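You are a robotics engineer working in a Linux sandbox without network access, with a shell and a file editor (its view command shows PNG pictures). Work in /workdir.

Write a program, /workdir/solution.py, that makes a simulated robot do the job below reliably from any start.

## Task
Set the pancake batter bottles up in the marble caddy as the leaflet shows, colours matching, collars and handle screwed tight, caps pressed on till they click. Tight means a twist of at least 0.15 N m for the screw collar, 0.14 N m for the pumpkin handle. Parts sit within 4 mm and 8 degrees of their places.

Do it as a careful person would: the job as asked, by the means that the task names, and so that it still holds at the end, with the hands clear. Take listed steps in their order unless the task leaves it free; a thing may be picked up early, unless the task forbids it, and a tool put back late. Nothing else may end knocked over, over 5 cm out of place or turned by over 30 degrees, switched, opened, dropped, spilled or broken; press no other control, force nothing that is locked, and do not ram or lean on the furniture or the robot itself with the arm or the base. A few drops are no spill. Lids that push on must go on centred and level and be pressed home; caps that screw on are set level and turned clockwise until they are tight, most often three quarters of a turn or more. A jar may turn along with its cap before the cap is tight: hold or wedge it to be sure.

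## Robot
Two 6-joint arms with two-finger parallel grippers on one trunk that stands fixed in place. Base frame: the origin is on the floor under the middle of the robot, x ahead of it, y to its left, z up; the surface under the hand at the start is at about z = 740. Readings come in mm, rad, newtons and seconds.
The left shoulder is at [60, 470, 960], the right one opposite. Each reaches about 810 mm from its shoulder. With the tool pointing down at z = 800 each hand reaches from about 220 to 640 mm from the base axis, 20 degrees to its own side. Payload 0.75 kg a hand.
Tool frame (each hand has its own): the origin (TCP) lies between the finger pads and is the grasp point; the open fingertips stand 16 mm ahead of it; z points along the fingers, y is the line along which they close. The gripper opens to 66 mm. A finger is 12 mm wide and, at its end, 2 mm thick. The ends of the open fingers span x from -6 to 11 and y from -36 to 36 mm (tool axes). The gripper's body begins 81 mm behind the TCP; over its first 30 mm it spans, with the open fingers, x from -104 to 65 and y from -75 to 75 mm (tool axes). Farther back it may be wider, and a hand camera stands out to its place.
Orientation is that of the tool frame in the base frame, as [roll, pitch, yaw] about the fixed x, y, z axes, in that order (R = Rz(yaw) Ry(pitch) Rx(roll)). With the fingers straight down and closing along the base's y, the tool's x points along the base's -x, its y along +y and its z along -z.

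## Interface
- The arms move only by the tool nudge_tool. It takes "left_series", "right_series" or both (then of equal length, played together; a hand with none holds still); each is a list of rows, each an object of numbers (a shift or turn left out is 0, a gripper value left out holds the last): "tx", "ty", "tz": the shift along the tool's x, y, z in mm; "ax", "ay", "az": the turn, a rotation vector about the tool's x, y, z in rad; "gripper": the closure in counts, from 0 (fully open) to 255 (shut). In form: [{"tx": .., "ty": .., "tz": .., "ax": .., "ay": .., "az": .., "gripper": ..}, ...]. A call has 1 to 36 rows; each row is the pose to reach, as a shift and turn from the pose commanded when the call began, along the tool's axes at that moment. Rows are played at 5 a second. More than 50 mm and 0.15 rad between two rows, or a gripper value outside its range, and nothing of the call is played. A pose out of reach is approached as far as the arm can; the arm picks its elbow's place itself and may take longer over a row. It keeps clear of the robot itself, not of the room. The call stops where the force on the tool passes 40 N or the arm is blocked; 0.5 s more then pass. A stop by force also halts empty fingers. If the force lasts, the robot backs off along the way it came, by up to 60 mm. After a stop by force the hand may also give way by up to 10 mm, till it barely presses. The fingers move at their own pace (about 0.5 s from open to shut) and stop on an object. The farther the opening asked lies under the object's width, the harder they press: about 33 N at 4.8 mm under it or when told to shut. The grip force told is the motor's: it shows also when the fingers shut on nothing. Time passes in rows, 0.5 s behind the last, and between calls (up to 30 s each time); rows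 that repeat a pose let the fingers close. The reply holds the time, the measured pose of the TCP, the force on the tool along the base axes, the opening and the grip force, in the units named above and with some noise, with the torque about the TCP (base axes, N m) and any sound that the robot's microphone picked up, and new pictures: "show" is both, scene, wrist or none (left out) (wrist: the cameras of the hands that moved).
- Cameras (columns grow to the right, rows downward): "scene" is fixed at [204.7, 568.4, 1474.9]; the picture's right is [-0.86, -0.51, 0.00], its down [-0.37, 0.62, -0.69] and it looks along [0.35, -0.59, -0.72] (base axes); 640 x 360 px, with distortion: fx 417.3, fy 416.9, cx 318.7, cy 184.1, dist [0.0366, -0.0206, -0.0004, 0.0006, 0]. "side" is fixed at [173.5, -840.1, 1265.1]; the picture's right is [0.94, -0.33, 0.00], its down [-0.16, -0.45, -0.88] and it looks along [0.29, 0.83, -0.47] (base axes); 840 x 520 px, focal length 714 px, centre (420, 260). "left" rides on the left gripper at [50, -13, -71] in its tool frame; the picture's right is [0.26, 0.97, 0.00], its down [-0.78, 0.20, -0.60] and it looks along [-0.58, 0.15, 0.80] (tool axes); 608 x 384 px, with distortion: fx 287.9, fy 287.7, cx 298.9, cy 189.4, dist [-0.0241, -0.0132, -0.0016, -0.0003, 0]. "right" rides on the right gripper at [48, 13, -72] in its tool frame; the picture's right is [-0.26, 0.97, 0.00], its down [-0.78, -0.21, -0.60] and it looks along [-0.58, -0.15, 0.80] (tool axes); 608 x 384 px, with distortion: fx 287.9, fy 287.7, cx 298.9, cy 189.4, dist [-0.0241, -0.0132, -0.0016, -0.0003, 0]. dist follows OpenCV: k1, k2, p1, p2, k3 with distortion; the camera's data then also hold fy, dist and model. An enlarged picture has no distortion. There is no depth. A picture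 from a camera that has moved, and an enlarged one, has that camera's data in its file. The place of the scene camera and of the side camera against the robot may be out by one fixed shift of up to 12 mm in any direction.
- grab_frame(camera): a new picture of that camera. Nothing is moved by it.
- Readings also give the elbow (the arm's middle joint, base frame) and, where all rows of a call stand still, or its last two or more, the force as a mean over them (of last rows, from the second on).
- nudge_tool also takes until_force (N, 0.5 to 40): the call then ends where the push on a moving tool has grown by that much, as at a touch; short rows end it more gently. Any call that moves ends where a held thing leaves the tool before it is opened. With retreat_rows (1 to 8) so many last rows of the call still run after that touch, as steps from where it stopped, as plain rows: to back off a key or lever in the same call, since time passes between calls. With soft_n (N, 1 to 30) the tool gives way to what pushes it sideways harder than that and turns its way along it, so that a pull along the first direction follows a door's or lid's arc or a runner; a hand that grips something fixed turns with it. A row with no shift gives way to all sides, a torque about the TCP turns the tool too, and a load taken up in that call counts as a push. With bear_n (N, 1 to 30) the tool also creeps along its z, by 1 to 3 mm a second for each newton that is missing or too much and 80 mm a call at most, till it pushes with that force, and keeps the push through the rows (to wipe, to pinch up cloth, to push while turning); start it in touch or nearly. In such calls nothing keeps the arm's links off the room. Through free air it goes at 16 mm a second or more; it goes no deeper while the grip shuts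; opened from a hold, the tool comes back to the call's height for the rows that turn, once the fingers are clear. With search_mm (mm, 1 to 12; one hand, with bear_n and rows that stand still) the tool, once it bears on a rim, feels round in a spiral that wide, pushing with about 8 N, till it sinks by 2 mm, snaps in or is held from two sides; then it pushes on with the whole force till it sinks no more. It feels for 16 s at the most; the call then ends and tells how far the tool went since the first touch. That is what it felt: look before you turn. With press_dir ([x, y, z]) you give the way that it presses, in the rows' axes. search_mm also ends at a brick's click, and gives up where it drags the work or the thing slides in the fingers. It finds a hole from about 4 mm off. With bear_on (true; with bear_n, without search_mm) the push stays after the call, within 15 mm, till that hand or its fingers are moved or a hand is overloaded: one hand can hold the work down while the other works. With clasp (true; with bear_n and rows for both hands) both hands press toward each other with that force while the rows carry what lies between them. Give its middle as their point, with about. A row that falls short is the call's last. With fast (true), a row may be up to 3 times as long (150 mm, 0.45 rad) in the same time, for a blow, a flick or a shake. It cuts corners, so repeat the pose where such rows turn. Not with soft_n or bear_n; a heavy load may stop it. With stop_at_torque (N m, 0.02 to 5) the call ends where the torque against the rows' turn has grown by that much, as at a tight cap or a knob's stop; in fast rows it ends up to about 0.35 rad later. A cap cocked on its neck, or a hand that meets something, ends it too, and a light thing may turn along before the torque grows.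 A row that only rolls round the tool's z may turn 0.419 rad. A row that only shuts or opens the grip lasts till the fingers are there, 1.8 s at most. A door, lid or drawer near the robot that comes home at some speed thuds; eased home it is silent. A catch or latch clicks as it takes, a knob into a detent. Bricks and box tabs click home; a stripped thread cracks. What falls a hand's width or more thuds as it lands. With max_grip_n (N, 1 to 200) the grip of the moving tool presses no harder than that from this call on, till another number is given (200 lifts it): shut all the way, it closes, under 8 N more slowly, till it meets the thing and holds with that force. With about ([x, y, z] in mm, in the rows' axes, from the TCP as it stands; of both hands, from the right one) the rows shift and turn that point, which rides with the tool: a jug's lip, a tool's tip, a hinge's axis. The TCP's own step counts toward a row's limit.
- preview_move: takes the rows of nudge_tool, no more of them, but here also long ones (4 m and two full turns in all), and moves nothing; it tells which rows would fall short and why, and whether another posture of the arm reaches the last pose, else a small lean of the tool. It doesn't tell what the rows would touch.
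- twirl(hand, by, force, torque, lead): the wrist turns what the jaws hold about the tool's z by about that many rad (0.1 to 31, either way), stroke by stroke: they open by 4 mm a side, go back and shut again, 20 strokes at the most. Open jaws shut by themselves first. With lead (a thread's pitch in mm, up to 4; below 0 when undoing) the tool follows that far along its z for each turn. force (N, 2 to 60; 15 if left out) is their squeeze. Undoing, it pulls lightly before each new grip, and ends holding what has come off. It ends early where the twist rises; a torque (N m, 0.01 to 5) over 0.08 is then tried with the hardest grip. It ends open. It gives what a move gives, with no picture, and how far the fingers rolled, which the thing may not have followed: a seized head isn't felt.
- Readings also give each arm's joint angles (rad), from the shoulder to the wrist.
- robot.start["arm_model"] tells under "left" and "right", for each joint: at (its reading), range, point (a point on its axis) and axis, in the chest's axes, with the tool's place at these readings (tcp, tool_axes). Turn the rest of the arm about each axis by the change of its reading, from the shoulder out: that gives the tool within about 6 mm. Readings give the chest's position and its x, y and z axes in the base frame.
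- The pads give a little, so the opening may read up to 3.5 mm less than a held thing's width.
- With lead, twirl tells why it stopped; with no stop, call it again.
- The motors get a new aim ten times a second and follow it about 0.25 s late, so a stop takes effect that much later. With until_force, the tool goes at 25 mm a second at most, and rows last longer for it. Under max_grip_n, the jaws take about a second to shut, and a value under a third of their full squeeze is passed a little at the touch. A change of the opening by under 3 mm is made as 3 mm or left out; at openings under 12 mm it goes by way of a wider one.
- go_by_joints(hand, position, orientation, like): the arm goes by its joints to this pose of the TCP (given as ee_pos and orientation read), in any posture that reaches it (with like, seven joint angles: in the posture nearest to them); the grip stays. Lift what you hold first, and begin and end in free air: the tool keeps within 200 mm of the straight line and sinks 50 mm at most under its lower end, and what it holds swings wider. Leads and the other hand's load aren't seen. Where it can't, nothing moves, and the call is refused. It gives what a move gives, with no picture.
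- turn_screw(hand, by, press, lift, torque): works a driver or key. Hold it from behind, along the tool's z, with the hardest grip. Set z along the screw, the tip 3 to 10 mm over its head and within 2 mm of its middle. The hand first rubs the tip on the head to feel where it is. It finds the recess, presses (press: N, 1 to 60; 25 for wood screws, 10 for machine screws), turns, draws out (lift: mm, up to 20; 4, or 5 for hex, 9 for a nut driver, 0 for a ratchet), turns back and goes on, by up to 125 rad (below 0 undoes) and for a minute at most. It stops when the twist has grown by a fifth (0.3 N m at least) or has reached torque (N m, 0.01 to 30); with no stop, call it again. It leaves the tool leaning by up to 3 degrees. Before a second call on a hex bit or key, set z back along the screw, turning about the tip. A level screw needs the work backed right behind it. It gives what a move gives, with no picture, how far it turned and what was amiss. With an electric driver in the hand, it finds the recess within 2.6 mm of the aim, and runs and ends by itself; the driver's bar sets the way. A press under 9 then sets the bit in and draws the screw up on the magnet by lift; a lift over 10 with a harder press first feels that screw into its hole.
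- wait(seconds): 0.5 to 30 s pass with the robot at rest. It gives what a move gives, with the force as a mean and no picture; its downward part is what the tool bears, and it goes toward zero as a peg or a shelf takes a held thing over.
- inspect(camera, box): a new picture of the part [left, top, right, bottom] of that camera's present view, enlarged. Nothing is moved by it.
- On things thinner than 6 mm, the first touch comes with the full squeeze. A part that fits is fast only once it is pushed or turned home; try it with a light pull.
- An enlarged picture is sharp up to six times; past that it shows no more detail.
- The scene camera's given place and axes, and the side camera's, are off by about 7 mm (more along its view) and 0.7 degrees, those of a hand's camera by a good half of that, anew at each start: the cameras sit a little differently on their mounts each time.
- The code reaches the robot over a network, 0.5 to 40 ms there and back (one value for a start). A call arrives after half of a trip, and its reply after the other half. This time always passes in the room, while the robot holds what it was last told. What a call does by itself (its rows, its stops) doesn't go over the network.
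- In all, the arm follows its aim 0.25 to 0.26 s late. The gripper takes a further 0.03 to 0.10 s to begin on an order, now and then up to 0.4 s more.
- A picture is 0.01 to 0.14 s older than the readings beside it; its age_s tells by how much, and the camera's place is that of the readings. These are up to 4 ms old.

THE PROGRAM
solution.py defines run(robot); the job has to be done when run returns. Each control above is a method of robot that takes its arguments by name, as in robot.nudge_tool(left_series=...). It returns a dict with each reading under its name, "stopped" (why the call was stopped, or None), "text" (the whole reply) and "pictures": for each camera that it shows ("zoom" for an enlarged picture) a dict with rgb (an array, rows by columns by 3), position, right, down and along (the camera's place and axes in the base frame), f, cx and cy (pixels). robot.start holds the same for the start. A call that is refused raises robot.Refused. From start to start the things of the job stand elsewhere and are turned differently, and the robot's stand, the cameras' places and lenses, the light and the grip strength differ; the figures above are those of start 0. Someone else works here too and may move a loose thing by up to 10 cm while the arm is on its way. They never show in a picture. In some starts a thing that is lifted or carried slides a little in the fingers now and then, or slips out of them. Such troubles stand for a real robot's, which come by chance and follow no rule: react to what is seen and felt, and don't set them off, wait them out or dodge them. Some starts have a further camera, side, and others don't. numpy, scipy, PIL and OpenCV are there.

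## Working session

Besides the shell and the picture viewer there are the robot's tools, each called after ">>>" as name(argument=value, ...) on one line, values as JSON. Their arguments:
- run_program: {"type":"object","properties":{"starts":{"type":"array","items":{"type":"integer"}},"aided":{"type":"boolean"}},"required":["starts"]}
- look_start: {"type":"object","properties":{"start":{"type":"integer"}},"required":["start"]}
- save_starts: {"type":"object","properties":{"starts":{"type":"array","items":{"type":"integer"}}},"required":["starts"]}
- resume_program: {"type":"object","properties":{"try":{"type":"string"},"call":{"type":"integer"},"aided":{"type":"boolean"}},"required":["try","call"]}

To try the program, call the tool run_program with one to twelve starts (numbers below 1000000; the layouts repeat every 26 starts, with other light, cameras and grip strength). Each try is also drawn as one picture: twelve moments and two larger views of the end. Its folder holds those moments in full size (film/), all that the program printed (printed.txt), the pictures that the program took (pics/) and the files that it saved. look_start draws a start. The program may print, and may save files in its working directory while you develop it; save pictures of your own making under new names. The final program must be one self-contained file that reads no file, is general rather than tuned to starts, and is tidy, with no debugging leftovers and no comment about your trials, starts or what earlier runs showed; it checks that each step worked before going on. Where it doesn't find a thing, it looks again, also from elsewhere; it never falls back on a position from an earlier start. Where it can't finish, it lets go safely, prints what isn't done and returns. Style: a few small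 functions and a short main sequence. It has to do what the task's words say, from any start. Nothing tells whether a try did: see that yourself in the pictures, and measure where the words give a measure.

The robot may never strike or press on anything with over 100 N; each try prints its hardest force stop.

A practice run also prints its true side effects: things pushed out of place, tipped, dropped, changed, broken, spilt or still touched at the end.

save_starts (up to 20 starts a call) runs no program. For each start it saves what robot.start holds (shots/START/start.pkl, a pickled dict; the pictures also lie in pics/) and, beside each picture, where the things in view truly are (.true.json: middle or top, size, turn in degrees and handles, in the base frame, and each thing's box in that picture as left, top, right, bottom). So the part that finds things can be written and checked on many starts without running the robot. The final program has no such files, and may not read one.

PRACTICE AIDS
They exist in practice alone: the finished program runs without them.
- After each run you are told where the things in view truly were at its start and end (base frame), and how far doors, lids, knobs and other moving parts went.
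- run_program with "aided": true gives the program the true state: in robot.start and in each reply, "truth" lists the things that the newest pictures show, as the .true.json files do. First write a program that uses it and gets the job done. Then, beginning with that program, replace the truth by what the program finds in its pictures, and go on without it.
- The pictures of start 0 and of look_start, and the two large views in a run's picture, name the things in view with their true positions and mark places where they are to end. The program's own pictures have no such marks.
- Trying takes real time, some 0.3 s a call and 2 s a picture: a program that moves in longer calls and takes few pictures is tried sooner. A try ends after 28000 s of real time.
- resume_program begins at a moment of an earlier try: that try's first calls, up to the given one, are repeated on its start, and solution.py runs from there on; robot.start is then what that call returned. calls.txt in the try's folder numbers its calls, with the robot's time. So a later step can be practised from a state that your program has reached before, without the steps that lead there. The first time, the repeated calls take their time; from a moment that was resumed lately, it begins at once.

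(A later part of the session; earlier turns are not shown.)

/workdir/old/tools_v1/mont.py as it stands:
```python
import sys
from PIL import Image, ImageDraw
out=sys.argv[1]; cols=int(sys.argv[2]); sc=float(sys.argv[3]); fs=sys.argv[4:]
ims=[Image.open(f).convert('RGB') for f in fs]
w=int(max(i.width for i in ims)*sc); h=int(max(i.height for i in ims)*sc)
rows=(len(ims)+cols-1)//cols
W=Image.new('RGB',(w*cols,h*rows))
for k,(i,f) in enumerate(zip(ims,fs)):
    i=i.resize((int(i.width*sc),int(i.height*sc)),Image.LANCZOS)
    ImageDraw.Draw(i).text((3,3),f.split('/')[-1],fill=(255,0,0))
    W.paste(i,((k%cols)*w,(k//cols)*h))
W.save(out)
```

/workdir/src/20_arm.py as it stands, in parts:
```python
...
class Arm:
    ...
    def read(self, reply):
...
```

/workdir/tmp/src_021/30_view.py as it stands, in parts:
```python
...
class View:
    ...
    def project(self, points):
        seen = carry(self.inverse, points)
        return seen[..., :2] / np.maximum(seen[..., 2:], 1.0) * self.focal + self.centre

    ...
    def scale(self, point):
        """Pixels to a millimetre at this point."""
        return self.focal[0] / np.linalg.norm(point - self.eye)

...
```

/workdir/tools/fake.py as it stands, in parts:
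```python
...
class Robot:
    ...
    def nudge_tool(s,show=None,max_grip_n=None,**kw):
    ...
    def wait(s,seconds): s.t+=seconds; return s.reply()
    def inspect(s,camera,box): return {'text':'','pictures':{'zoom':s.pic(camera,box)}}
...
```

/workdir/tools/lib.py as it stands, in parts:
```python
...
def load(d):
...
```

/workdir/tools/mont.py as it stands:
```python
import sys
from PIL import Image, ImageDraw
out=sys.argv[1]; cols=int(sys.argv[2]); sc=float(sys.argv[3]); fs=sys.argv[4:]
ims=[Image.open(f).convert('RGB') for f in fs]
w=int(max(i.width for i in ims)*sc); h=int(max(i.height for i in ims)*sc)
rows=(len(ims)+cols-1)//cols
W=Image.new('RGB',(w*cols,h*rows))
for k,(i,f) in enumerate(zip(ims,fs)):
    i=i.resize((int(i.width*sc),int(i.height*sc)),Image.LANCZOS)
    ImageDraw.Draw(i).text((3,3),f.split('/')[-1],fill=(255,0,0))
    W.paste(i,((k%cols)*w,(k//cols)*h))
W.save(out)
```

>>> run_program(starts=[50,34,27,48,46,39,29,36], aided=true)

```text
start 50: the program ran to its end; ended at 1871 s after 1009 calls; force stops 0; side effects: none; picture: runs/022_start50/film.png
truly, at the start (base frame, mm): batter bottle middle [393.0, 93.0, 795.0], turned 86.0 degrees; piping nozzle middle [647.0, -68.0, 759.0], turned -106.0 degrees; batter bottle middle [474.0, 319.0, 795.0], turned -39.0 degrees; piping nozzle middle [395.0, -272.0, 759.0], turned -95.0 degrees; batter bottle middle [503.0, 419.0, 795.0], turned 19.0 degrees; piping nozzle middle [449.0, -74.0, 759.0], turned 91.0 degrees; screw collar middle [340.0, -4.0, 750.0], turned 123.0 degrees; nozzle cap middle [429.0, -145.0, 751.0], turned 38.0 degrees; screw collar middle [588.0, -167.0, 750.0], turned 171.0 degrees; nozzle cap middle [515.0, -299.0, 751.0], turned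 47.0 degrees; screw collar middle [446.0, -202.0, 750.0], turned 174.0 degrees; nozzle cap middle [284.0, 18.0, 751.0], turned 18.0 degrees; pumpkin handle middle [787.0, 344.0, 755.0], turned -153.0 degrees; marble caddy middle [540.0, 90.0, 765.0], turned -90.0 degrees; handle rest middle [650.0, 390.0, 760.0], turned -90.0 degrees; sugar pumpkin middle [430.0, 540.0, 769.0], turned -90.0 degrees
truly, at the end (base frame, mm): batter bottle middle [511.0, 141.0, 803.0], turned -180.0 degrees; piping nozzle middle [599.0, 91.0, 869.0], turned 50.0 degrees; batter bottle middle [511.0, 39.0, 803.0], turned 0.0 degrees; piping nozzle middle [511.0, 40.0, 869.0], turned -8.0 degrees; batter bottle middle [598.0, 90.0, 803.0], turned 90.0 degrees; piping nozzle middle [512.0, 141.0, 869.0], turned 138.0 degrees; screw collar middle [511.0, 141.0, 846.0], turned -23.0 degrees; nozzle cap middle [512.0, 141.0, 887.0], turned 91.0 degrees; screw collar middle [511.0, 39.0, 846.0], turned 63.0 degrees; nozzle cap middle [511.0, 40.0, 887.0], turned 35.0 degrees; screw collar middle [598.0, 90.0, 846.0], turned 18.0 degrees; nozzle cap middle [599.0, 91.0, 887.0], turned 143.0 degrees; pumpkin handle middle [540.0, 90.0, 864.0], turned 21.0 degrees; sugar pumpkin middle [430.0, 540.0, 769.0], turned -90.0 degrees; fence biscuit middle [430.0, 622.0, 771.0], turned -90.0 degrees; bat biscuit middle [485.0, 630.0, 781.0], turned -90.0 degrees
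Trouble: the handle is not to be seen.

start 34: the program ran to its end; ended at 2034 s after 1151 calls; force stops 0; side effects: none; picture: runs/022_start34/film.png
truly, at the start (base frame, mm): batter bottle middle [374.0, 293.0, 795.0], turned -137.0 degrees; piping nozzle middle [627.0, -150.0, 759.0], turned 8.0 degrees; batter bottle middle [352.0, 30.0, 795.0], turned 139.0 degrees; piping nozzle middle [351.0, -343.0, 759.0], turned 23.0 degrees; batter bottle middle [546.0, 186.0, 795.0], turned 42.0 degrees; piping nozzle middle [433.0, -307.0, 759.0], turned 84.0 degrees; screw collar middle [516.0, -149.0, 750.0], turned 78.0 degrees; nozzle cap middle [358.0, -60.0, 751.0], turned -87.0 degrees; screw collar middle [546.0, -219.0, 750.0], turned 49.0 degrees; nozzle cap middle [699.0, -323.0, 751.0], turned 118.0 degrees; screw collar middle [279.0, -158.0, 750.0], turned 132.0 degrees; nozzle cap middle [643.0, -339.0, 751.0], turned -150.0 degrees; pumpkin handle middle [730.0, 304.0, 755.0], turned -9.0 degrees; marble caddy middle [540.0, -10.0, 765.0], turned -90.0 degrees; sugar pumpkin middle [430.0, 440.0, 769.0], turned -90.0 degrees
truly, at the end (base frame, mm): batter bottle middle [511.0, 40.0, 803.0], turned -91.0 degrees; piping nozzle middle [511.0, -59.0, 869.0], turned -9.0 degrees; batter bottle middle [511.0, -59.0, 803.0], turned 90.0 degrees; piping nozzle middle [511.0, 40.0, 869.0], turned 110.0 degrees; batter bottle middle [598.0, -9.0, 803.0], turned 90.0 degrees; piping nozzle middle [598.0, -10.0, 869.0], turned -166.0 degrees; screw collar middle [511.0, 40.0, 846.0], turned -144.0 degrees; nozzle cap middle [511.0, 40.0, 887.0], turned -71.0 degrees; screw collar middle [511.0, -59.0, 846.0], turned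 -127.0 degrees; nozzle cap middle [511.0, -59.0, 887.0], turned 97.0 degrees; screw collar middle [599.0, -9.0, 846.0], turned -98.0 degrees; nozzle cap middle [598.0, -10.0, 887.0], turned -155.0 degrees; pumpkin handle middle [540.0, -10.0, 864.0], turned -11.0 degrees; sugar pumpkin middle [430.0, 440.0, 769.0], turned -90.0 degrees; fence biscuit middle [430.0, 522.0, 771.0], turned -90.0 degrees; bat biscuit middle [485.0, 530.0, 781.0], turned -90.0 degrees
Trouble: the purple collar is not where it was.

start 27: the program ran to its end; ended at 716 s after 374 calls; force stops 0; side effects: none; picture: runs/022_start27/film.png
truly, at the start (base frame, mm): batter bottle middle [361.0, 332.0, 795.0], turned 172.0 degrees; piping nozzle middle [421.0, 276.0, 759.0], turned 102.0 degrees; batter bottle middle [510.0, 255.0, 795.0], turned 100.0 degrees; piping nozzle middle [258.0, -83.0, 759.0], turned 39.0 degrees; batter bottle middle [375.0, 61.0, 795.0], turned -166.0 degrees; piping nozzle middle [544.0, -47.0, 759.0], turned -79.0 degrees; screw collar middle [490.0, -210.0, 750.0], turned 153.0 degrees; nozzle cap middle [586.0, -295.0, 751.0], turned -88.0 degrees; screw collar middle [470.0, -98.0, 750.0], turned 39.0 degrees; nozzle cap middle [600.0, -143.0, 751.0], turned -58.0 degrees; screw collar middle [693.0, -198.0, 750.0], turned 154.0 degrees; nozzle cap middle [348.0, -54.0, 751.0], turned -12.0 degrees; pumpkin handle middle [735.0, 413.0, 755.0], turned 43.0 degrees; marble caddy middle [540.0, 90.0, 765.0], turned -90.0 degrees; handle rest middle [650.0, 390.0, 760.0], turned -90.0 degrees; sugar pumpkin middle [430.0, 540.0, 769.0], turned -90.0 degrees
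truly, at the end (base frame, mm): batter bottle middle [511.0, 140.0, 803.0], turned 90.0 degrees; piping nozzle middle [598.0, 90.0, 869.0], turned 171.0 degrees; batter bottle middle [511.0, 40.0, 803.0], turned 0.0 degrees; piping nozzle middle [511.0, 39.0, 869.0], turned 102.0 degrees; batter bottle middle [598.0, 90.0, 803.0], turned -89.0 degrees; piping nozzle middle [561.0, 294.0, 748.0], turned -19.0 degrees; screw collar middle [490.0, -210.0, 750.0], turned 153.0 degrees; nozzle cap middle [586.0, -295.0, 751.0], turned -88.0 degrees; screw collar middle [470.0, -98.0, 750.0], turned 39.0 degrees; nozzle cap middle [600.0, -143.0, 751.0], turned -58.0 degrees; screw collar middle [693.0, -198.0, 750.0], turned 154.0 degrees; nozzle cap middle [348.0, -54.0, 751.0], turned -12.0 degrees; pumpkin handle middle [735.0, 413.0, 755.0], turned 43.0 degrees; sugar pumpkin middle [430.0, 540.0, 769.0], turned -90.0 degrees; fence biscuit middle [430.0, 622.0, 771.0], turned -90.0 degrees; bat biscuit middle [485.0, 630.0, 781.0], turned -90.0 degrees
Trouble: the nozzle is not to be seen.
Trouble: the nozzle is not where it was.
Trouble: no way to bring the nozzle to its place.
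Trouble: no way to bring the nozzle to its place.
Trouble: no way to bring the nozzle to its place.
Trouble: no way to bring the nozzle to its place.
Not done: the orange nozzle.
Not done: the orange collar.
Not done: the green collar.
Not done: the purple collar.
Not done: the purple cap.
Not done: the green cap.
Not done: the orange cap.
Not done: the pumpkin handle.

start 48: the program ran to its end; ended at 1730 s after 962 calls; force stops 0; side effects: none; picture: runs/022_start48/film.png
truly, at the start (base frame, mm): batter bottle middle [419.0, 309.0, 795.0], turned -102.0 degrees; piping nozzle middle [417.0, -244.0, 759.0], turned -163.0 degrees; batter bottle middle [478.0, 241.0, 795.0], turned -75.0 degrees; piping nozzle middle [562.0, -119.0, 759.0], turned 60.0 degrees; batter bottle middle [600.0, 307.0, 795.0], turned 79.0 degrees; piping nozzle middle [487.0, -245.0, 759.0], turned 163.0 degrees; screw collar middle [399.0, 206.0, 750.0], turned 92.0 degrees; nozzle cap middle [649.0, -189.0, 751.0], turned 26.0 degrees; screw collar middle [385.0, 110.0, 750.0], turned 60.0 degrees; nozzle cap middle [419.0, -110.0, 751.0], turned 11.0 degrees; screw collar middle [362.0, -68.0, 750.0], turned -90.0 degrees; nozzle cap middle [538.0, -253.0, 751.0], turned -117.0 degrees; pumpkin handle middle [741.0, 330.0, 755.0], turned -47.0 degrees; marble caddy middle [540.0, 90.0, 765.0], turned -90.0 degrees; sugar pumpkin middle [430.0, 540.0, 769.0], turned -90.0 degrees; handle rest middle [650.0, 390.0, 760.0], turned -90.0 degrees
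truly, at the end (base frame, mm): batter bottle middle [511.0, 140.0, 803.0], turned 179.0 degrees; piping nozzle middle [598.0, 90.0, 869.0], turned 152.0 degrees; batter bottle middle [511.0, 40.0, 803.0], turned 180.0 degrees; piping nozzle middle [511.0, 141.0, 869.0], turned 108.0 degrees; batter bottle middle [598.0, 90.0, 803.0], turned 89.0 degrees; piping nozzle middle [511.0, 40.0, 869.0], turned -109.0 degrees; screw collar middle [511.0, 140.0, 846.0], turned -138.0 degrees; nozzle cap middle [511.0, 141.0, 887.0], turned 81.0 degrees; screw collar middle [511.0, 40.0, 846.0], turned -147.0 degrees; nozzle cap middle [511.0, 40.0, 887.0], turned 63.0 degrees; screw collar middle [598.0, 90.0, 846.0], turned 138.0 degrees; nozzle cap middle [598.0, 90.0, 887.0], turned -60.0 degrees; pumpkin handle middle [540.0, 90.0, 864.0], turned 20.0 degrees; sugar pumpkin middle [430.0, 540.0, 769.0], turned -90.0 degrees; fence biscuit middle [430.0, 622.0, 771.0], turned -90.0 degrees; bat biscuit middle [485.0, 630.0, 781.0], turned -90.0 degrees
Trouble: no way there for the left arm.

start 46: the program ran to its end; ended at 1987 s after 1102 calls; force stops 0; side effects: none; picture: runs/022_start46/film.png
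truly, at the start (base frame, mm): batter bottle middle [432.0, 194.0, 795.0], turned -77.0 degrees; piping nozzle middle [382.0, 57.0, 759.0], turned -3.0 degrees; batter bottle middle [464.0, 297.0, 795.0], turned -120.0 degrees; piping nozzle middle [414.0, -338.0, 759.0], turned 33.0 degrees; batter bottle middle [530.0, 148.0, 795.0], turned 53.0 degrees; piping nozzle middle [472.0, -385.0, 759.0], turned -144.0 degrees; screw collar middle [329.0, -117.0, 750.0], turned 18.0 degrees; nozzle cap middle [527.0, -304.0, 751.0], turned 1.0 degrees; screw collar middle [630.0, -315.0, 750.0], turned 176.0 degrees; nozzle cap middle [488.0, -220.0, 751.0], turned -40.0 degrees; screw collar middle [593.0, -234.0, 750.0], turned 38.0 degrees; nozzle cap middle [331.0, -248.0, 751.0], turned -74.0 degrees; pumpkin handle middle [685.0, 225.0, 755.0], turned 129.0 degrees; marble caddy middle [540.0, -10.0, 765.0], turned -90.0 degrees; sugar pumpkin middle [430.0, 440.0, 769.0], turned -90.0 degrees
truly, at the end (base frame, mm): batter bottle middle [511.0, 40.0, 803.0], turned 0.0 degrees; piping nozzle middle [599.0, -11.0, 869.0], turned 66.0 degrees; batter bottle middle [511.0, -60.0, 803.0], turned 179.0 degrees; piping nozzle middle [510.0, -60.0, 869.0], turned 143.0 degrees; batter bottle middle [598.0, -10.0, 803.0], turned 90.0 degrees; piping nozzle middle [512.0, 40.0, 869.0], turned -178.0 degrees; screw collar middle [511.0, 40.0, 846.0], turned -104.0 degrees; nozzle cap middle [512.0, 40.0, 887.0], turned -11.0 degrees; screw collar middle [511.0, -60.0, 846.0], turned 52.0 degrees; nozzle cap middle [510.0, -60.0, 887.0], turned 5.0 degrees; screw collar middle [598.0, -10.0, 846.0], turned -119.0 degrees; nozzle cap middle [599.0, -11.0, 887.0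], turned -140.0 degrees; pumpkin handle middle [540.0, -10.0, 864.0], turned -1.0 degrees; bat biscuit middle [485.0, 530.0, 781.0], turned -90.0 degrees; roof biscuit middle [540.0, 530.0, 792.0], turned -90.0 degrees; fence biscuit middle [430.0, 615.0, 771.0], turned -90.0 degrees
Trouble: the handle does not sit right.
Trouble: the handle does not sit right.

start 39: the program ran to its end; ended at 2221 s after 1289 calls; force stops 0; side effects: none; picture: runs/022_start39/film.png
truly, at the start (base frame, mm): batter bottle middle [359.0, 158.0, 795.0], turned 126.0 degrees; piping nozzle middle [607.0, -123.0, 759.0], turned -44.0 degrees; batter bottle middle [508.0, 414.0, 795.0], turned -38.0 degrees; piping nozzle middle [644.0, -235.0, 759.0], turned -151.0 degrees; batter bottle middle [404.0, 365.0, 795.0], turned -32.0 degrees; piping nozzle middle [627.0, -285.0, 759.0], turned 124.0 degrees; screw collar middle [338.0, -85.0, 750.0], turned 10.0 degrees; nozzle cap middle [525.0, -281.0, 751.0], turned -14.0 degrees; screw collar middle [438.0, -113.0, 750.0], turned 71.0 degrees; nozzle cap middle [461.0, -197.0, 751.0], turned -93.0 degrees; screw collar middle [704.0, -205.0, 750.0], turned -121.0 degrees; nozzle cap middle [657.0, -54.0, 751.0], turned -8.0 degrees; pumpkin handle middle [615.0, 290.0, 755.0], turned -63.0 degrees; marble caddy middle [540.0, 90.0, 765.0], turned -90.0 degrees
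truly, at the end (base frame, mm): batter bottle middle [511.0, 140.0, 803.0], turned 90.0 degrees; piping nozzle middle [598.0, 91.0, 869.0], turned 109.0 degrees; batter bottle middle [511.0, 40.0, 803.0], turned 0.0 degrees; piping nozzle middle [511.0, 40.0, 869.0], turned -80.0 degrees; batter bottle middle [598.0, 91.0, 803.0], turned 0.0 degrees; piping nozzle middle [510.0, 141.0, 869.0], turned -76.0 degrees; screw collar middle [511.0, 140.0, 846.0], turned -145.0 degrees; nozzle cap middle [510.0, 141.0, 887.0], turned -69.0 degrees; screw collar middle [511.0, 40.0, 846.0], turned -37.0 degrees; nozzle cap middle [511.0, 40.0, 887.0], turned -116.0 degrees; screw collar middle [598.0, 91.0, 846.0], turned -104.0 degrees; nozzle cap middle [598.0, 91.0, 887.0], turned 76.0 degrees; pumpkin handle middle [540.0, 90.0, 864.0], turned 52.0 degrees; sugar pumpkin middle [430.0, 540.0, 769.0], turned -90.0 degrees; fence biscuit middle [430.0, 622.0, 771.0], turned -90.0 degrees; bat biscuit middle [485.0, 630.0, 781.0], turned -90.0 degrees
Trouble: the fingers missed the nozzle.
Trouble: out of the right arm's reach.
Trouble: the handle does not go on.

start 29: the program ran to its end; ended at 1669 s after 898 calls; force stops 0; side effects: none; picture: runs/022_start29/film.png
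truly, at the start (base frame, mm): batter bottle middle [666.0, 242.0, 795.0], turned -35.0 degrees; piping nozzle middle [477.0, -64.0, 759.0], turned 64.0 degrees; batter bottle middle [525.0, 329.0, 795.0], turned -15.0 degrees; piping nozzle middle [399.0, 49.0, 759.0], turned 138.0 degrees; batter bottle middle [468.0, 433.0, 795.0], turned -165.0 degrees; piping nozzle middle [436.0, -14.0, 759.0], turned -6.0 degrees; screw collar middle [682.0, -175.0, 750.0], turned -87.0 degrees; nozzle cap middle [562.0, -46.0, 751.0], turned -166.0 degrees; screw collar middle [620.0, -287.0, 750.0], turned 141.0 degrees; nozzle cap middle [445.0, -200.0, 751.0], turned 16.0 degrees; screw collar middle [540.0, -261.0, 750.0], turned 88.0 degrees; nozzle cap middle [508.0, -174.0, 751.0], turned 151.0 degrees; pumpkin handle middle [625.0, 357.0, 755.0], turned -154.0 degrees; marble caddy middle [590.0, 90.0, 765.0], turned -90.0 degrees; sugar pumpkin middle [480.0, 540.0, 769.0], turned -90.0 degrees
truly, at the end (base frame, mm): batter bottle middle [561.0, 140.0, 803.0], turned -92.0 degrees; piping nozzle middle [561.0, 140.0, 869.0], turned 104.0 degrees; batter bottle middle [561.0, 39.0, 803.0], turned -90.0 degrees; piping nozzle middle [648.0, 91.0, 869.0], turned 95.0 degrees; batter bottle middle [648.0, 90.0, 803.0], turned 89.0 degrees; piping nozzle middle [561.0, 39.0, 869.0], turned 25.0 degrees; screw collar middle [561.0, 140.0, 846.0], turned -170.0 degrees; nozzle cap middle [319.0, 52.0, 748.0], turned -83.0 degrees; screw collar middle [561.0, 39.0, 846.0], turned -11.0 degrees; nozzle cap middle [561.0, 39.0, 887.0], turned 52.0 degrees; screw collar middle [648.0, 90.0, 846.0], turned 26.0 degrees; nozzle cap middle [648.0, 91.0, 887.0], turned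 -135.0 degrees; pumpkin handle middle [625.0, 357.0, 755.0], turned -154.0 degrees; sugar pumpkin middle [480.0, 540.0, 769.0], turned -90.0 degrees; fence biscuit middle [480.0, 622.0, 771.0], turned -90.0 degrees; bat biscuit middle [535.0, 630.0, 781.0], turned -90.0 degrees
Trouble: the left arm was stopped: stopped in row 11 (left hand): the held thing left the tool; the commanded pose is now the measured one.
Trouble: no way to bring the orange cap to its place.
Trouble: no way to bring the orange cap to its place.
Trouble: no way to bring the orange cap to its place.
Trouble: no way to bring the orange cap to its place.
Trouble: no way to bring the orange cap to its place.
Not done: the orange cap.
Not done: the pumpkin handle.

start 36: the program ran to its end; ended at 2021 s after 1160 calls; force stops 0; side effects: none; picture: runs/022_start36/film.png
truly, at the start (base frame, mm): batter bottle middle [378.0, -37.0, 795.0], turned 106.0 degrees; piping nozzle middle [531.0, -159.0, 759.0], turned 104.0 degrees; batter bottle middle [641.0, 161.0, 795.0], turned 123.0 degrees; piping nozzle middle [615.0, -172.0, 759.0], turned -177.0 degrees; batter bottle middle [515.0, 166.0, 795.0], turned -89.0 degrees; piping nozzle middle [310.0, -174.0, 759.0], turned -121.0 degrees; screw collar middle [636.0, -278.0, 750.0], turned -63.0 degrees; nozzle cap middle [648.0, -385.0, 751.0], turned -36.0 degrees; screw collar middle [321.0, 28.0, 750.0], turned 101.0 degrees; nozzle cap middle [405.0, -225.0, 751.0], turned -105.0 degrees; screw collar middle [453.0, -338.0, 750.0], turned -171.0 degrees; nozzle cap middle [453.0, -138.0, 751.0], turned 35.0 degrees; pumpkin handle middle [568.0, 358.0, 755.0], turned -78.0 degrees; marble caddy middle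 [540.0, -10.0, 765.0], turned -90.0 degrees; sugar pumpkin middle [430.0, 440.0, 769.0], turned -90.0 degrees; handle rest middle [650.0, 290.0, 760.0], turned -90.0 degrees
truly, at the end (base frame, mm): batter bottle middle [511.0, 40.0, 803.0], turned 88.0 degrees; piping nozzle middle [511.0, -59.0, 869.0], turned 87.0 degrees; batter bottle middle [511.0, -60.0, 803.0], turned 90.0 degrees; piping nozzle middle [598.0, -11.0, 869.0], turned 147.0 degrees; batter bottle middle [598.0, -11.0, 803.0], turned 180.0 degrees; piping nozzle middle [511.0, 40.0, 869.0], turned -87.0 degrees; screw collar middle [511.0, 40.0, 846.0], turned 128.0 degrees; nozzle cap middle [511.0, 40.0, 887.0], turned 36.0 degrees; screw collar middle [511.0, -60.0, 846.0], turned -96.0 degrees; nozzle cap middle [511.0, -59.0, 887.0], turned 24.0 degrees; screw collar middle [598.0, -11.0, 846.0], turned 154.0 degrees; nozzle cap middle [598.0, -11.0, 887.0], turned 0.0 degrees; pumpkin handle middle [540.0, -10.0, 864.0], turned 46.0 degrees; sugar pumpkin middle [430.0, 440.0, 769.0], turned -90.0 degrees; fence biscuit middle [430.0, 522.0, 771.0], turned -90.0 degrees; bat biscuit middle [485.0, 530.0, 781.0], turned -90.0 degrees
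Trouble: the fingers missed the nozzle.
```

```bash
cd /workdir; for s in 27 29; do echo "=== $s"; grep -n -B22 -m1 FAILED runs/022_start$s/log.txt | cut -c1-185;  grep -A60 -m1 FAILED runs/022_start$s/log.txt | grep -v "^  fit" | cut -c1-150 | head -22; done
```

```text
=== 27
149-  pick #234 t370 right nozzle [-8.  0. 42.]
150-   fit nozzle 0.55 pivot [-0.51 -0.86  0.06] turn [ 0. -0. -0.]  v0238_nozzle
151-   settle 2 [1.12 0.14 3.44] [ 0.4 -0.3 -0.2]
152-   settle 7 [0.8  0.33 1.43] [ 0.2 -0.1  0. ]
153-     grip [537.4 -48.6 783.2] F [0.9 0.3 1.2] T [ 0.01 -0.02 -0.03] -0.04 w 6.8 26.1
154-  way [right ease 0.52 slant 55 h 0>50]
155-  seat #252 t399 right [512. 139. 850.]
156-   watch az 120 el 18 far 203
157-   fit nozzle 0.50 pivot [-0.51  0.19 -0.57] turn [-1.32 -0.9   0.02] l [-2.3  2.5  0.9] 0.70 n70 r [0. 0. 0.] 0.15 n13 v0257_nozzle
158-     -> off [ 1.3  -1.98 24.97] tilt [-1.59 -1.41 -0.08]
159-   settle 1 [-1.56  0.04 -1.46] [-0.4 -0.3 -0. ]
160-   settle 5 [-0.69  0.4   1.43] [0.1 0.2 0.3]
161-   fit nozzle 0.38 pivot [ 0.83 -1.89 -1.94] turn [ 1.43  0.19 -0.01] l [-2.1  2.1  0.8] 0.63 n70 r [0. 0. 0.] 0.19 n25 v0267_nozzle
162-     -> off [ 0.29 -0.57 14.02] tilt [1.63 0.32 0.25]
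163-   settle 2 [0.98 0.53 1.15] [ 0.3 -0.2 -0.1]
164-     lower [513.2 138.6 856. ] F [-1.2 -3.1  1.4] T [-0.05 -0.02  0.01] 0.08 w 6.8 26.1
165-     stir [511.3 139.4 850.3] F [ 0.4  0.3 -0.6] T [-0.03  0.02 -0.01] -0.00 w 6.8 25.9
166-   fit nozzle 0.41 pivot [-1.97  0.75  0.72] turn [ 0.67 -2.72 -0.01] l [-1.1 -1.9 -0. ] 0.60 n46 r [0. 0. 0.] -0.01 n22 v0275_nozzle
167-     -> off [-0.95  2.19  0.86] tilt [ 0.22 -2.36 -0.21]
168-  let_go #275 t426 right nozzle
169-  check #278 t430 right nozzle [512. 139. 850.] 110.00
170-   fit nozzle 0.15 pivot [-0.5   0.85 -1.95] turn [ 1.92  1.12 -0.02] l [-1.3  1.5  0.3] 0.68 n48 r [0. 0. 0.] 0.00 n0 v0282_nozzle
171:   FAILED Failed('the nozzle is not to be seen')
   FAILED Failed('the nozzle is not to be seen')
 withdraw #282 t432
 look_again #286 t442
  found nozzle [ 247. -409.  748.] lean 0 score 0.47
 set_up #299 t476 nozzle orange
  relay #299 t476 nozzle
   pick #299 t476 right nozzle [ 1. -2. 45.]
    fit nozzle 0.08 pivot [-2.44 -3.08  0.03] turn [0. 0. 0.]  v0303_nozzle
    FAILED Failed('the nozzle is not where it was')
 withdraw #303 t503
 look_again #306 t509
  found nozzle [553. 275. 752.] lean 104 score 0.54
 set_up #319 t542 nozzle orange
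  relay #319 t542 nozzle
   FAILED Failed('no way to bring the nozzle to its place')
 withdraw #319 t542
 look_again #323 t562
 set_up #336 t596 nozzle orange
  relay #336 t596 nozzle
   FAILED Failed('no way to bring the nozzle to its place')
 withdraw #336 t596
 look_again #340 t614
=== 29
456-   fit green cap 0.78 pivot [-0.02 -1.11 -0.29] turn [-0.08  0.08 -0.  ] l [-0.2  1.4  0.8] 0.56 n48 r [0. 0. 0.] 0.29 n21 v0778_cap
457-     -> off [-0.04 -1.13 -1.29] tilt [-0.08  0.08 -0.  ]
458- == saved c0779_cap_orange t 1354 cpu 90
459- set_up #779 t1354 orange cap orange
460-  relay #779 t1354 orange cap
461-   pick #779 t1354 right orange cap [-3. -2. 22.]
462-    fit orange cap 0.64 pivot [-0.25  0.09  0.28] turn [ 0.  0. -0.]  v0782_cap
463-    settle 2 [0.11 0.34 0.1 ] [ 0.7  0.4 -0.1]
464-    settle 2 [-0.42 -0.73  0.49] [0.  0.3 0.1]
465-      grip [559.5 -47.8 762.7] F [-0.6  0.1  0.3] T [ 0.01 -0.02 -0.04] -0.04 w 14.4 33.2
466-   way [right ease 0.86 slant 35 h 40>15]
467-   set_down #790 t1375 right [340.  50. 740.]
468-    fit orange cap 0.32 pivot [ 0.   -0.19 -0.25] turn [ 0.01 -0.   -0.  ]  v0793_cap
469-    settle 2 [-0.53 -1.68  1.61] [-0.5 -0.6  0.2]
470-    let_go #796 t1384 right orange cap
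471-  pick #799 t1387 left orange cap [ 0.  0. 23.]
472-   fit orange cap 0.63 pivot [ 0.53  0.5  -0.07] turn [0. 0. 0.]  v0803_cap
473-   settle 1 [-0.15 -1.26  2.45] [-0.3 -0.  -0.2]
474-   settle 1 [ 0.44 -0.67  1.19] [-0.2 -0.3 -0.1]
475-     grip [343.4  51.  763.6] F [-1.   1.9  0.7] T [0.   0.02 0.03] 0.03 w 14.8 33.2
476-  way [left ease 1.07 slant 15 h 230>325]
477-     ! 810 nudge_tool stopped in row 11 (left hand): the held thing left the tool; the commanded pose is now the measured one ['heard: thud']
478:  FAILED Failed('the left arm was stopped: stopped in row 11 (left hand): the held thing left the tool; the commanded pose is now the measured one')
  FAILED Failed('the left arm was stopped: stopped in row 11 (left hand): the held thing left the tool; the commanded pose is now the measured one')
 withdraw #810 t1408
 look_again #813 t1416
  found orange cap [332.  53. 748.] lean 90 score 0.89
 set_up #826 t1449 orange cap orange
  relay #826 t1449 orange cap
   FAILED Failed('no way to bring the orange cap to its place')
 withdraw #826 t1449
 look_again #830 t1469
 set_up #843 t1502 orange cap orange
  relay #843 t1502 orange cap
   FAILED Failed('no way to bring the orange cap to its place')
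 withdraw #843 t1502
 look_again #847 t1518
 set_up #860 t1551 orange cap orange
  relay #860 t1551 orange cap
   FAILED Failed('no way to bring the orange cap to its place')
 withdraw #860 t1551
 look_again #864 t1569
 set_up #877 t1602 orange cap orange
  relay #877 t1602 orange cap
   FAILED Failed('no way to bring the orange cap to its place')
```

```bash
cd /workdir && R=runs/022_start27; python3 tools/mont.py tmp/m.png 1 0.9 $R/v0267_nozzle.jpg $R/v0275_nozzle.jpg $R/v0282_nozzle.jpg; awk '/^(27[5-9]|28[0-2]) /{p=1} /^283 /{p=0} p' $R/texts.txt | grep -E "^[0-9]+ |right_ee_pos|right_force|right_grip|heard" | tr '\n' ' ' | sed 's/ \([0-9][0-9][0-9] [nwi]\)/\n\1/g' | cut -c1-220; for s in 50 34 48 46 39 36; do echo "=== $s"; grep -B7 FAILED runs/022_start$s/log.txt | cut -c1-175; done
```

```text
275 inspect {'camera': 'right', 'box': [47, 0, 465, 264]} 
276 nudge_tool {'right_series': 2}  right_ee_pos: [509.8, 137.5, 907.2] right_force: [-0.1, 0.2, 0.0] right_grip_width: 6.8
277 nudge_tool {'right_series': 1, 'max_grip_n': 200}  right_ee_pos: [509.9, 137.7, 907.5] right_force: [-1.9, -2.5, -0.3] right_grip_width: 27.6
278 nudge_tool {'right_series': 4}  right_ee_pos: [509.8, 137.2, 938.9] right_force: [-0.6, -1.8, -2.6] right_grip_width: 27.6
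279 wait {'seconds': 0.5}  right_ee_pos: [509.7, 137.3, 939.6] right_force: [0.4, -0.3, -1.7] right_grip_width: 27.6
280 inspect {'camera': 'left', 'box': [192, 39, 401, 171]} 
281 wait {'seconds': 0.5}  right_ee_pos: [509.7, 137.3, 940.4] right_force: [0.6, 0.7, -1.5] right_grip_width: 27.6
282 inspect {'camera': 'right', 'box': [15, 0, 443, 270]}  
=== 50
   fit handle 0.84 pivot [ 0.03  0.18 -0.59] turn [1.   0.02 0.01] r [ 0.   0.8 -1.2] 0.64 n106 r [ 1.4  0.5 -1.3] 0.54 n146 v0844_handle
     -> off [-3.14  1.3  -1.9 ] tilt [0.68 2.3  0.1 ]
  let_go #844 t1489 left handle
  check #847 t1493 left handle [544.  91. 780.] 40.50
      ! 848 wait None ['heard: thud']
   watch az -176 el 19 far 250
   fit handle 0.10 pivot [-0.3  -1.36  3.89] turn [-2.62  0.16  0.01] r [ 0.8  0.  -1.4] 0.56 n149 r [ 0.3  1.  -1.1] 0.67 n108 v0852_handle
   FAILED Failed('the handle is not to be seen')
=== 34
  check #485 t849 right green collar [505. -63. 843.] 96.00
   fit green collar 0.65 pivot [0.29 0.09 0.04] turn [ 0.21  0.22 -0.  ] l [-0.2 -0.8 -0.3] 0.54 n52 r [-0.5 -1.2  0.9] 0.69 n47 v0489_collar
     -> off [ 0.23  0.15 -6.96] tilt [ 0.21  0.22 -0.  ]
 == saved c0490_collar_purple t 855 cpu 63
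 set_up #490 t855 purple collar purple
  pick #490 t855 right purple collar [ 2. -4. 23.]
   fit purple collar 0.02 pivot [4.2 3.3 0.3] turn [0. 0. 0.]  v0493_collar
   FAILED Failed('the purple collar is not where it was')
=== 48
 set_up #810 t1360 handle
  pick #810 t1360 left handle [ -5.  -1. 159.]
   fit handle 0.70 pivot [-0.31  0.01 -0.16] turn [-0.06 -0.66  0.18]  v0814_handle
   settle 2 [-1.18  0.11 -0.17] [-0.6  0.7  0.1]
   settle 1 [0.15 0.93 1.1 ] [-0.  -0.3  0.4]
     grip [679.8 290.4 766.6] F [-0.4  0.1  2.2] T [-0.08  0.    0.01] 0.07 w 40.2 26.9
  way [left ease 0.65 slant 50 h 15>250]
  FAILED Failed('no way there for the left arm')
=== 46
     stroke [538.9 -18.7 934.7] F [2.5 1.2 0.3] T [0.09 0.39 0.29] -0.04 w 40.1 33.4
   let_go #1011 t1810 right handle
  watch az 172 el 18 far 254
  check #1015 t1818 right handle [540. -17. 780.] 36.00
   watch az -174 el 18 far 304
   fit handle 0.54 pivot [-2.34  0.36  0.48] turn [0.13 0.82 0.01] l [-1.9 -0.3 -0.3] 0.53 n105 l [ 2.6  1.7 -2.9] 0.58 n108 v1020_handle
     -> off [-4.53  0.7  -4.  ] tilt [0.13 0.82 0.01]
   FAILED Failed('the handle does not sit right')
--
     stroke [539.6 -17.6 935.7] F [5.9 4.2 1.6] T [-0.02  0.2   0.28] 0.15 w 40.1 33.6
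   let_go #1054 t1891 right handle
  watch az 172 el 18 far 256
  check #1058 t1899 right handle [540. -17. 781.] 36.00
   watch az -174 el 18 far 305
   fit handle 0.56 pivot [-2.3   0.14  0.53] turn [0.21 0.67 0.  ] l [-2.  -0.3  0.1] 0.58 n105 l [ 2.8  1.8 -2.5] 0.61 n102 v1063_handle
     -> off [-4.1   0.71 -3.96] tilt [0.21 0.67 0.  ]
   FAILED Failed('the handle does not sit right')
=== 39
 == saved c0269_nozzle_orange t 411 cpu 58
 set_up #269 t411 nozzle orange
  pick #269 t411 right nozzle [-8.  0. 42.]
   fit nozzle 0.49 pivot [0.3  0.02 0.45] turn [0. 0. 0.]  v0272_nozzle
   settle 2 [-0.3   0.04 -0.76] [0.3 0.4 0.2]
   settle 4 [-0.09 -0.98 -0.81] [ 0.   0.5 -0.4]
     grip [ 621.9 -285.5  782.3] F [ 0.3 -0.3  0.4] T [-0.04 -0.06 -0.02] 0.04 w 0.0 25.7
   FAILED Failed('the fingers missed the nozzle')
--
   fit nozzle 0.55 pivot [ 0.16 -0.37 -0.07] turn [ 0.43 -0.43 -0.01] l [-2.3  2.7  0.9] 0.63 n67 r [0. 0. 0.] 0.25 n16 v0334_nozzle
     -> off [-0.43  0.59 14.85] tilt [ 0.54 -0.34 -0.04]
   settle 0 [-0.43  0.59  0.85] [ 0.5 -0.3 -0. ]
     lower [514.  140.5 850.8] F [-1.9 -4.1  3. ] T [ 0.04 -0.05 -0.01] 0.01 w 6.5 33.2
   fit nozzle 0.49 pivot [ 0.27  0.58 -0.2 ] turn [-0.73  0.62  0.01] l [-1.9  1.7  0.2] 0.64 n47 r [0. 0. 0.] 0.35 n19 v0340_nozzle
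     -> off [-0.31 -0.55 -0.6 ] tilt [-0.87  0.8  -0.28]
  let_go #340 t525 right nozzle
   FAILED Failed("out of the right arm's reach")
--
     -> off [-2.25 -3.52 13.76] tilt [-1.41 -0.24 -0.48]
   settle 1 [-1.38  1.4  -1.94] [0.1 0.2 0.2]
     lower [543.9  90.9 790.5] F [-2.5  1.3  3.4] T [0.02 0.07 0.  ] 0.08 w 40.1 32.8
   watch az -85 el 19 far 303
   swing -1.0
   fit handle 0.72 pivot [-0.78  0.61 -0.34] turn [ 0.39  0.31 -0.  ] r [ 1.2  1.1 -0.5] 0.64 n116 r [-1.  -0.2  0.4] 0.46 n80 v1097_handle
     -> off [ 0.93 -1.78  8.52] tilt [-0.63  0.12  0.61]
   FAILED Failed('the handle does not go on')
=== 36
 == saved c0216_nozzle_purple t 334 cpu 49
 set_up #216 t334 nozzle purple
  pick #216 t334 right nozzle [ 2. -5. 44.]
   fit nozzle 0.61 pivot [-1.48 -0.91  0.29] turn [-0.  0.  0.]  v0220_nozzle
   settle 1 [-0.5   0.21  2.57] [ 0.3 -0.4 -0.1]
   settle 3 [ 0.6   0.71 -1.2 ] [-0.6 -0.   0. ]
     grip [ 308.4 -179.7  783.1] F [ 0.1 -0.6  0.3] T [-0.07  0.   -0.02] -0.05 w 0.0 24.5
   FAILED Failed('the fingers missed the nozzle')
```

View /workdir/tmp/m.png

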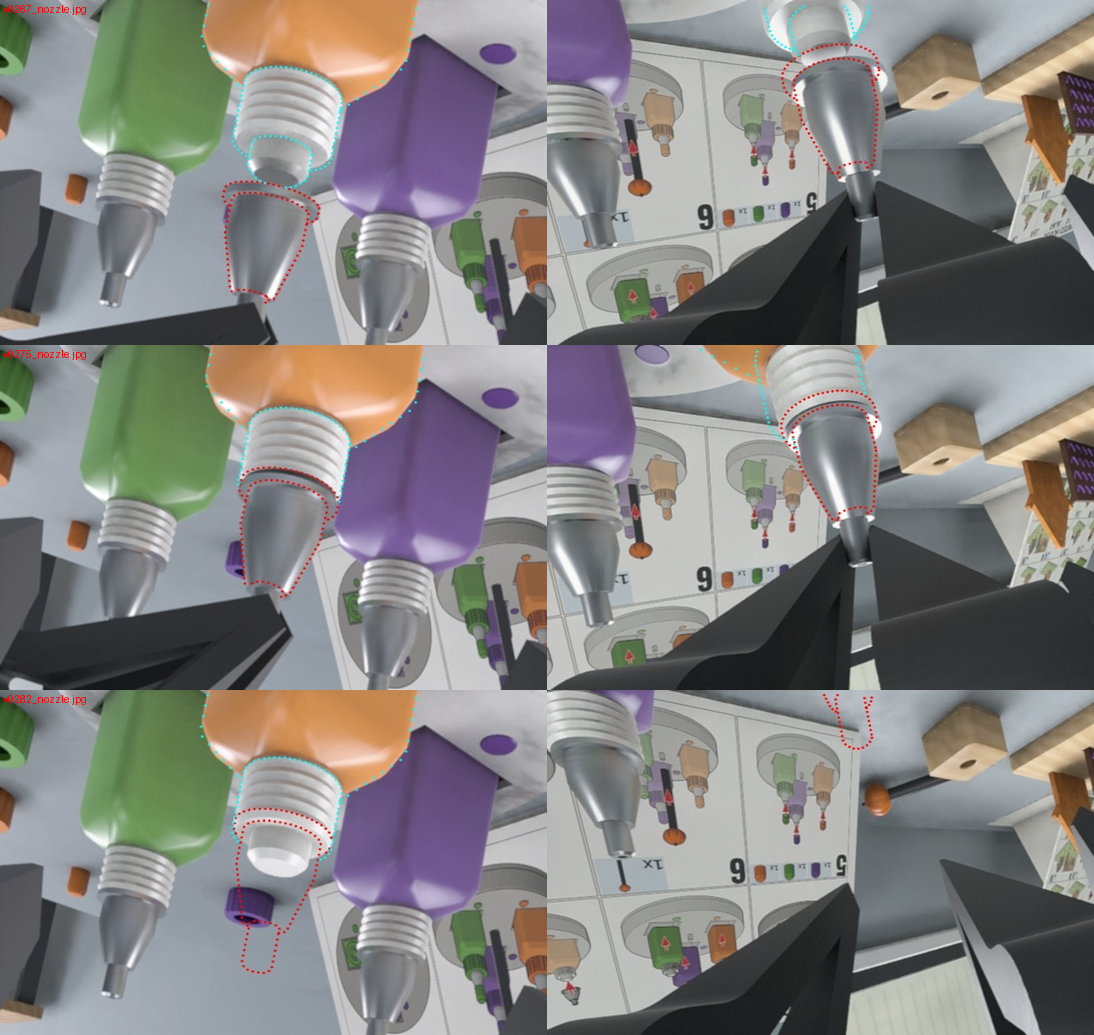

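```bash
cd /workdir && R=runs/022_start27; ls $R/film $R/pics | tr '\n' ' ' | cut -c1-400; cat > tmp/raw.py <<'E'
exec(open('/workdir/tools/off2.py').read())
ims=[]
for f in sys.argv[2:]:
    views,t,P,doubt,others,base=pickle.load(open(f,'rb'))
    for v in views[:int(sys.argv[1])]:
        c=v.project(t.pose[None,:3,3])[0]; s=v.scale(t.pose[:3,3]); k=7/s
        M=np.array([[-k,0,200+k*c[0]],[0,-k,290+k*c[1]]]); ims.append(cv2.warpAffine(v.rgb,M,(400,450),flags=cv2.INTER_CUBIC))
cv2.imwrite('tmp/m.png',np.hstack(ims)[...,::-1])
E
python3 tmp/raw.py 2 $R/v0275_nozzle.dat runs/022_start39/v0340_nozzle.dat
```

```text
runs/022_start27/film: 00_0s.png 01_25s.png 02_77s.png 03_103s.png 04_131s.png 05_173s.png 06_232s.png 07_296s.png 08_369s.png 09_456s.png 10_588s.png 11_716s.png  runs/022_start27/pics: 000_left.json 000_left.png 000_right.json 000_right.png 000_scene.json 000_scene.png 000_side.json 000_side.png 001_left.json 001_left.png 001_right.json 001_right.png 002_left.json 002_left.png 002_right.json 002
```

View /workdir/tmp/m.png

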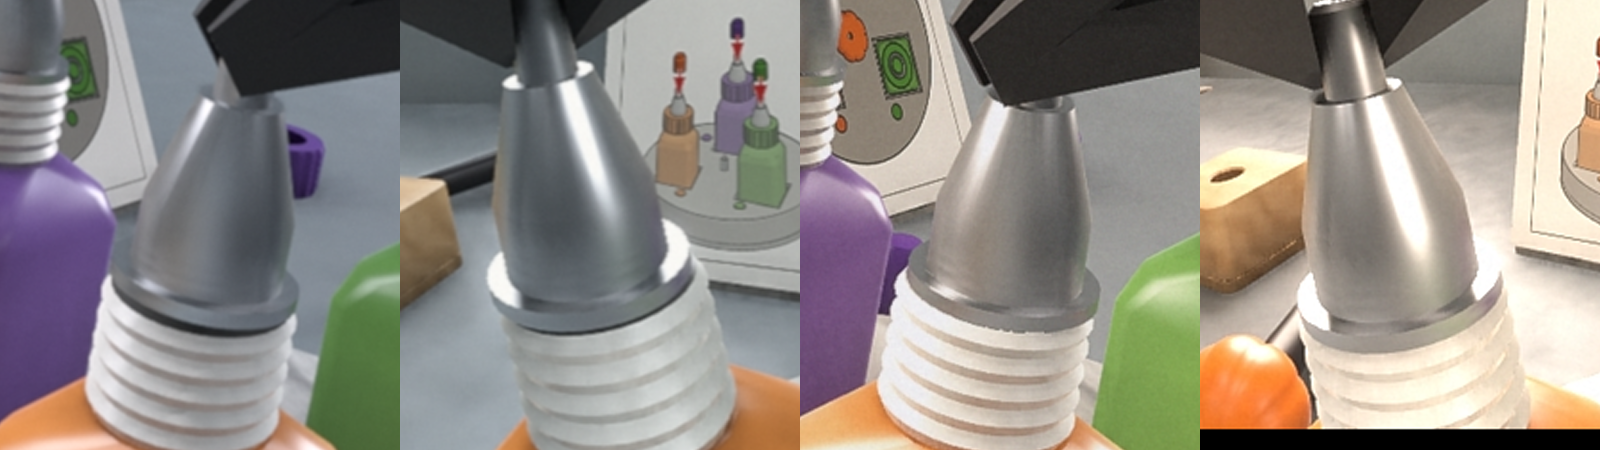

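```bash
cd /workdir && sed -n '268,282p' runs/022_start27/calls.txt | cut -c1-200; cp solution.py tmp/sol_022.py; cat > solution.py <<'E'
import cv2, numpy as np
def run(robot):
    ims=[]
    def look(tag):
        r=robot.inspect(camera='left',box=[232,49,361,151]); ims.append(cv2.resize(r['pictures']['zoom']['rgb'][::-1,::-1],(400,316)))
        print(tag,[(t['centre'],t.get('tilt')) for t in r['truth'] if 'nozzle' in t['name'] and 'cap' not in t['name'] and t['centre'][1]>120])
    look('before')
    r=robot.nudge_tool(right_series=[{'gripper':147}],max_grip_n=200); print(r['right_ee_pos'],r['right_grip_width']); look('open')
    robot.wait(seconds=1); look('waited')
    for i in range(3):
        r=robot.nudge_tool(right_series=[{'tx':-8*.82,'tz':-8*.57}]); print(r['right_ee_pos']); look('up')
    cv2.imwrite('seq.png',np.vstack([np.hstack(ims[:3]),np.hstack(ims[3:])])[...,::-1])
E
```

```text
268 414.2 s nudge_tool
269 415.1 s nudge_tool
270 417.2 s nudge_tool
271 424.2 s nudge_tool
272 425.2 s wait
273 425.3 s inspect
274 426.4 s wait
275 426.4 s inspect
276 427.4 s nudge_tool
277 428.4 s nudge_tool
278 429.7 s nudge_tool
279 430.7 s wait
280 430.7 s inspect
281 431.8 s wait
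282 431.9 s inspect
```

>>> resume_program(try="022_start27", call=276, aided=true)

```text
start 27: the program ran to its end; ended at 432 s after 11 calls; force stops 0; side effects: none; picture: runs/023_start27/film.png
truly, at the start (base frame, mm): batter bottle middle [361.0, 332.0, 795.0], turned 172.0 degrees; piping nozzle middle [421.0, 276.0, 759.0], turned 102.0 degrees; batter bottle middle [510.0, 255.0, 795.0], turned 100.0 degrees; piping nozzle middle [258.0, -83.0, 759.0], turned 39.0 degrees; batter bottle middle [375.0, 61.0, 795.0], turned -166.0 degrees; piping nozzle middle [544.0, -47.0, 759.0], turned -79.0 degrees; screw collar middle [490.0, -210.0, 750.0], turned 153.0 degrees; nozzle cap middle [586.0, -295.0, 751.0], turned -88.0 degrees; screw collar middle [470.0, -98.0, 750.0], turned 39.0 degrees; nozzle cap middle [600.0, -143.0, 751.0], turned -58.0 degrees; screw collar middle [693.0, -198.0, 750.0], turned 154.0 degrees; nozzle cap middle [348.0, -54.0, 751.0], turned -12.0 degrees; pumpkin handle middle [735.0, 413.0, 755.0], turned 43.0 degrees; marble caddy middle [540.0, 90.0, 765.0], turned -90.0 degrees; handle rest middle [650.0, 390.0, 760.0], turned -90.0 degrees; sugar pumpkin middle [430.0, 540.0, 769.0], turned -90.0 degrees
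truly, at the end (base frame, mm): batter bottle middle [511.0, 140.0, 803.0], turned 90.0 degrees; piping nozzle middle [598.0, 90.0, 869.0], turned 171.0 degrees; batter bottle middle [511.0, 40.0, 803.0], turned 0.0 degrees; piping nozzle middle [511.0, 39.0, 869.0], turned 102.0 degrees; batter bottle middle [598.0, 90.0, 803.0], turned -89.0 degrees; piping nozzle middle [531.0, 263.0, 759.0], turned 24.0 degrees; screw collar middle [490.0, -210.0, 750.0], turned 153.0 degrees; nozzle cap middle [586.0, -295.0, 751.0], turned -88.0 degrees; screw collar middle [470.0, -98.0, 750.0], turned 39.0 degrees; nozzle cap middle [600.0, -143.0, 751.0], turned -58.0 degrees; screw collar middle [693.0, -198.0, 750.0], turned 154.0 degrees; nozzle cap middle [348.0, -54.0, 751.0], turned -12.0 degrees; pumpkin handle middle [735.0, 413.0, 755.0], turned 43.0 degrees; marble caddy middle [540.0, 90.0, 765.0], turned -90.0 degrees; handle rest middle [650.0, 390.0, 760.0], turned -90.0 degrees; leaflet middle [790.0, 81.0, 873.0], turned -88.0 degrees
before [([512.0, 145.0, 879.0], 2)]
[509.8, 137.7, 907.5] 27.6
open [([531.0, 263.0, 759.0], 0)]
waited [([531.0, 263.0, 759.0], 0)]
[509.2, 136.4, 905.5]
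up [([531.0, 263.0, 759.0], 0)]
[508.5, 136.2, 907.2]
up [([531.0, 263.0, 759.0], 0)]
[508.3, 135.5, 911.6]
up [([531.0, 263.0, 759.0], 0)]
```

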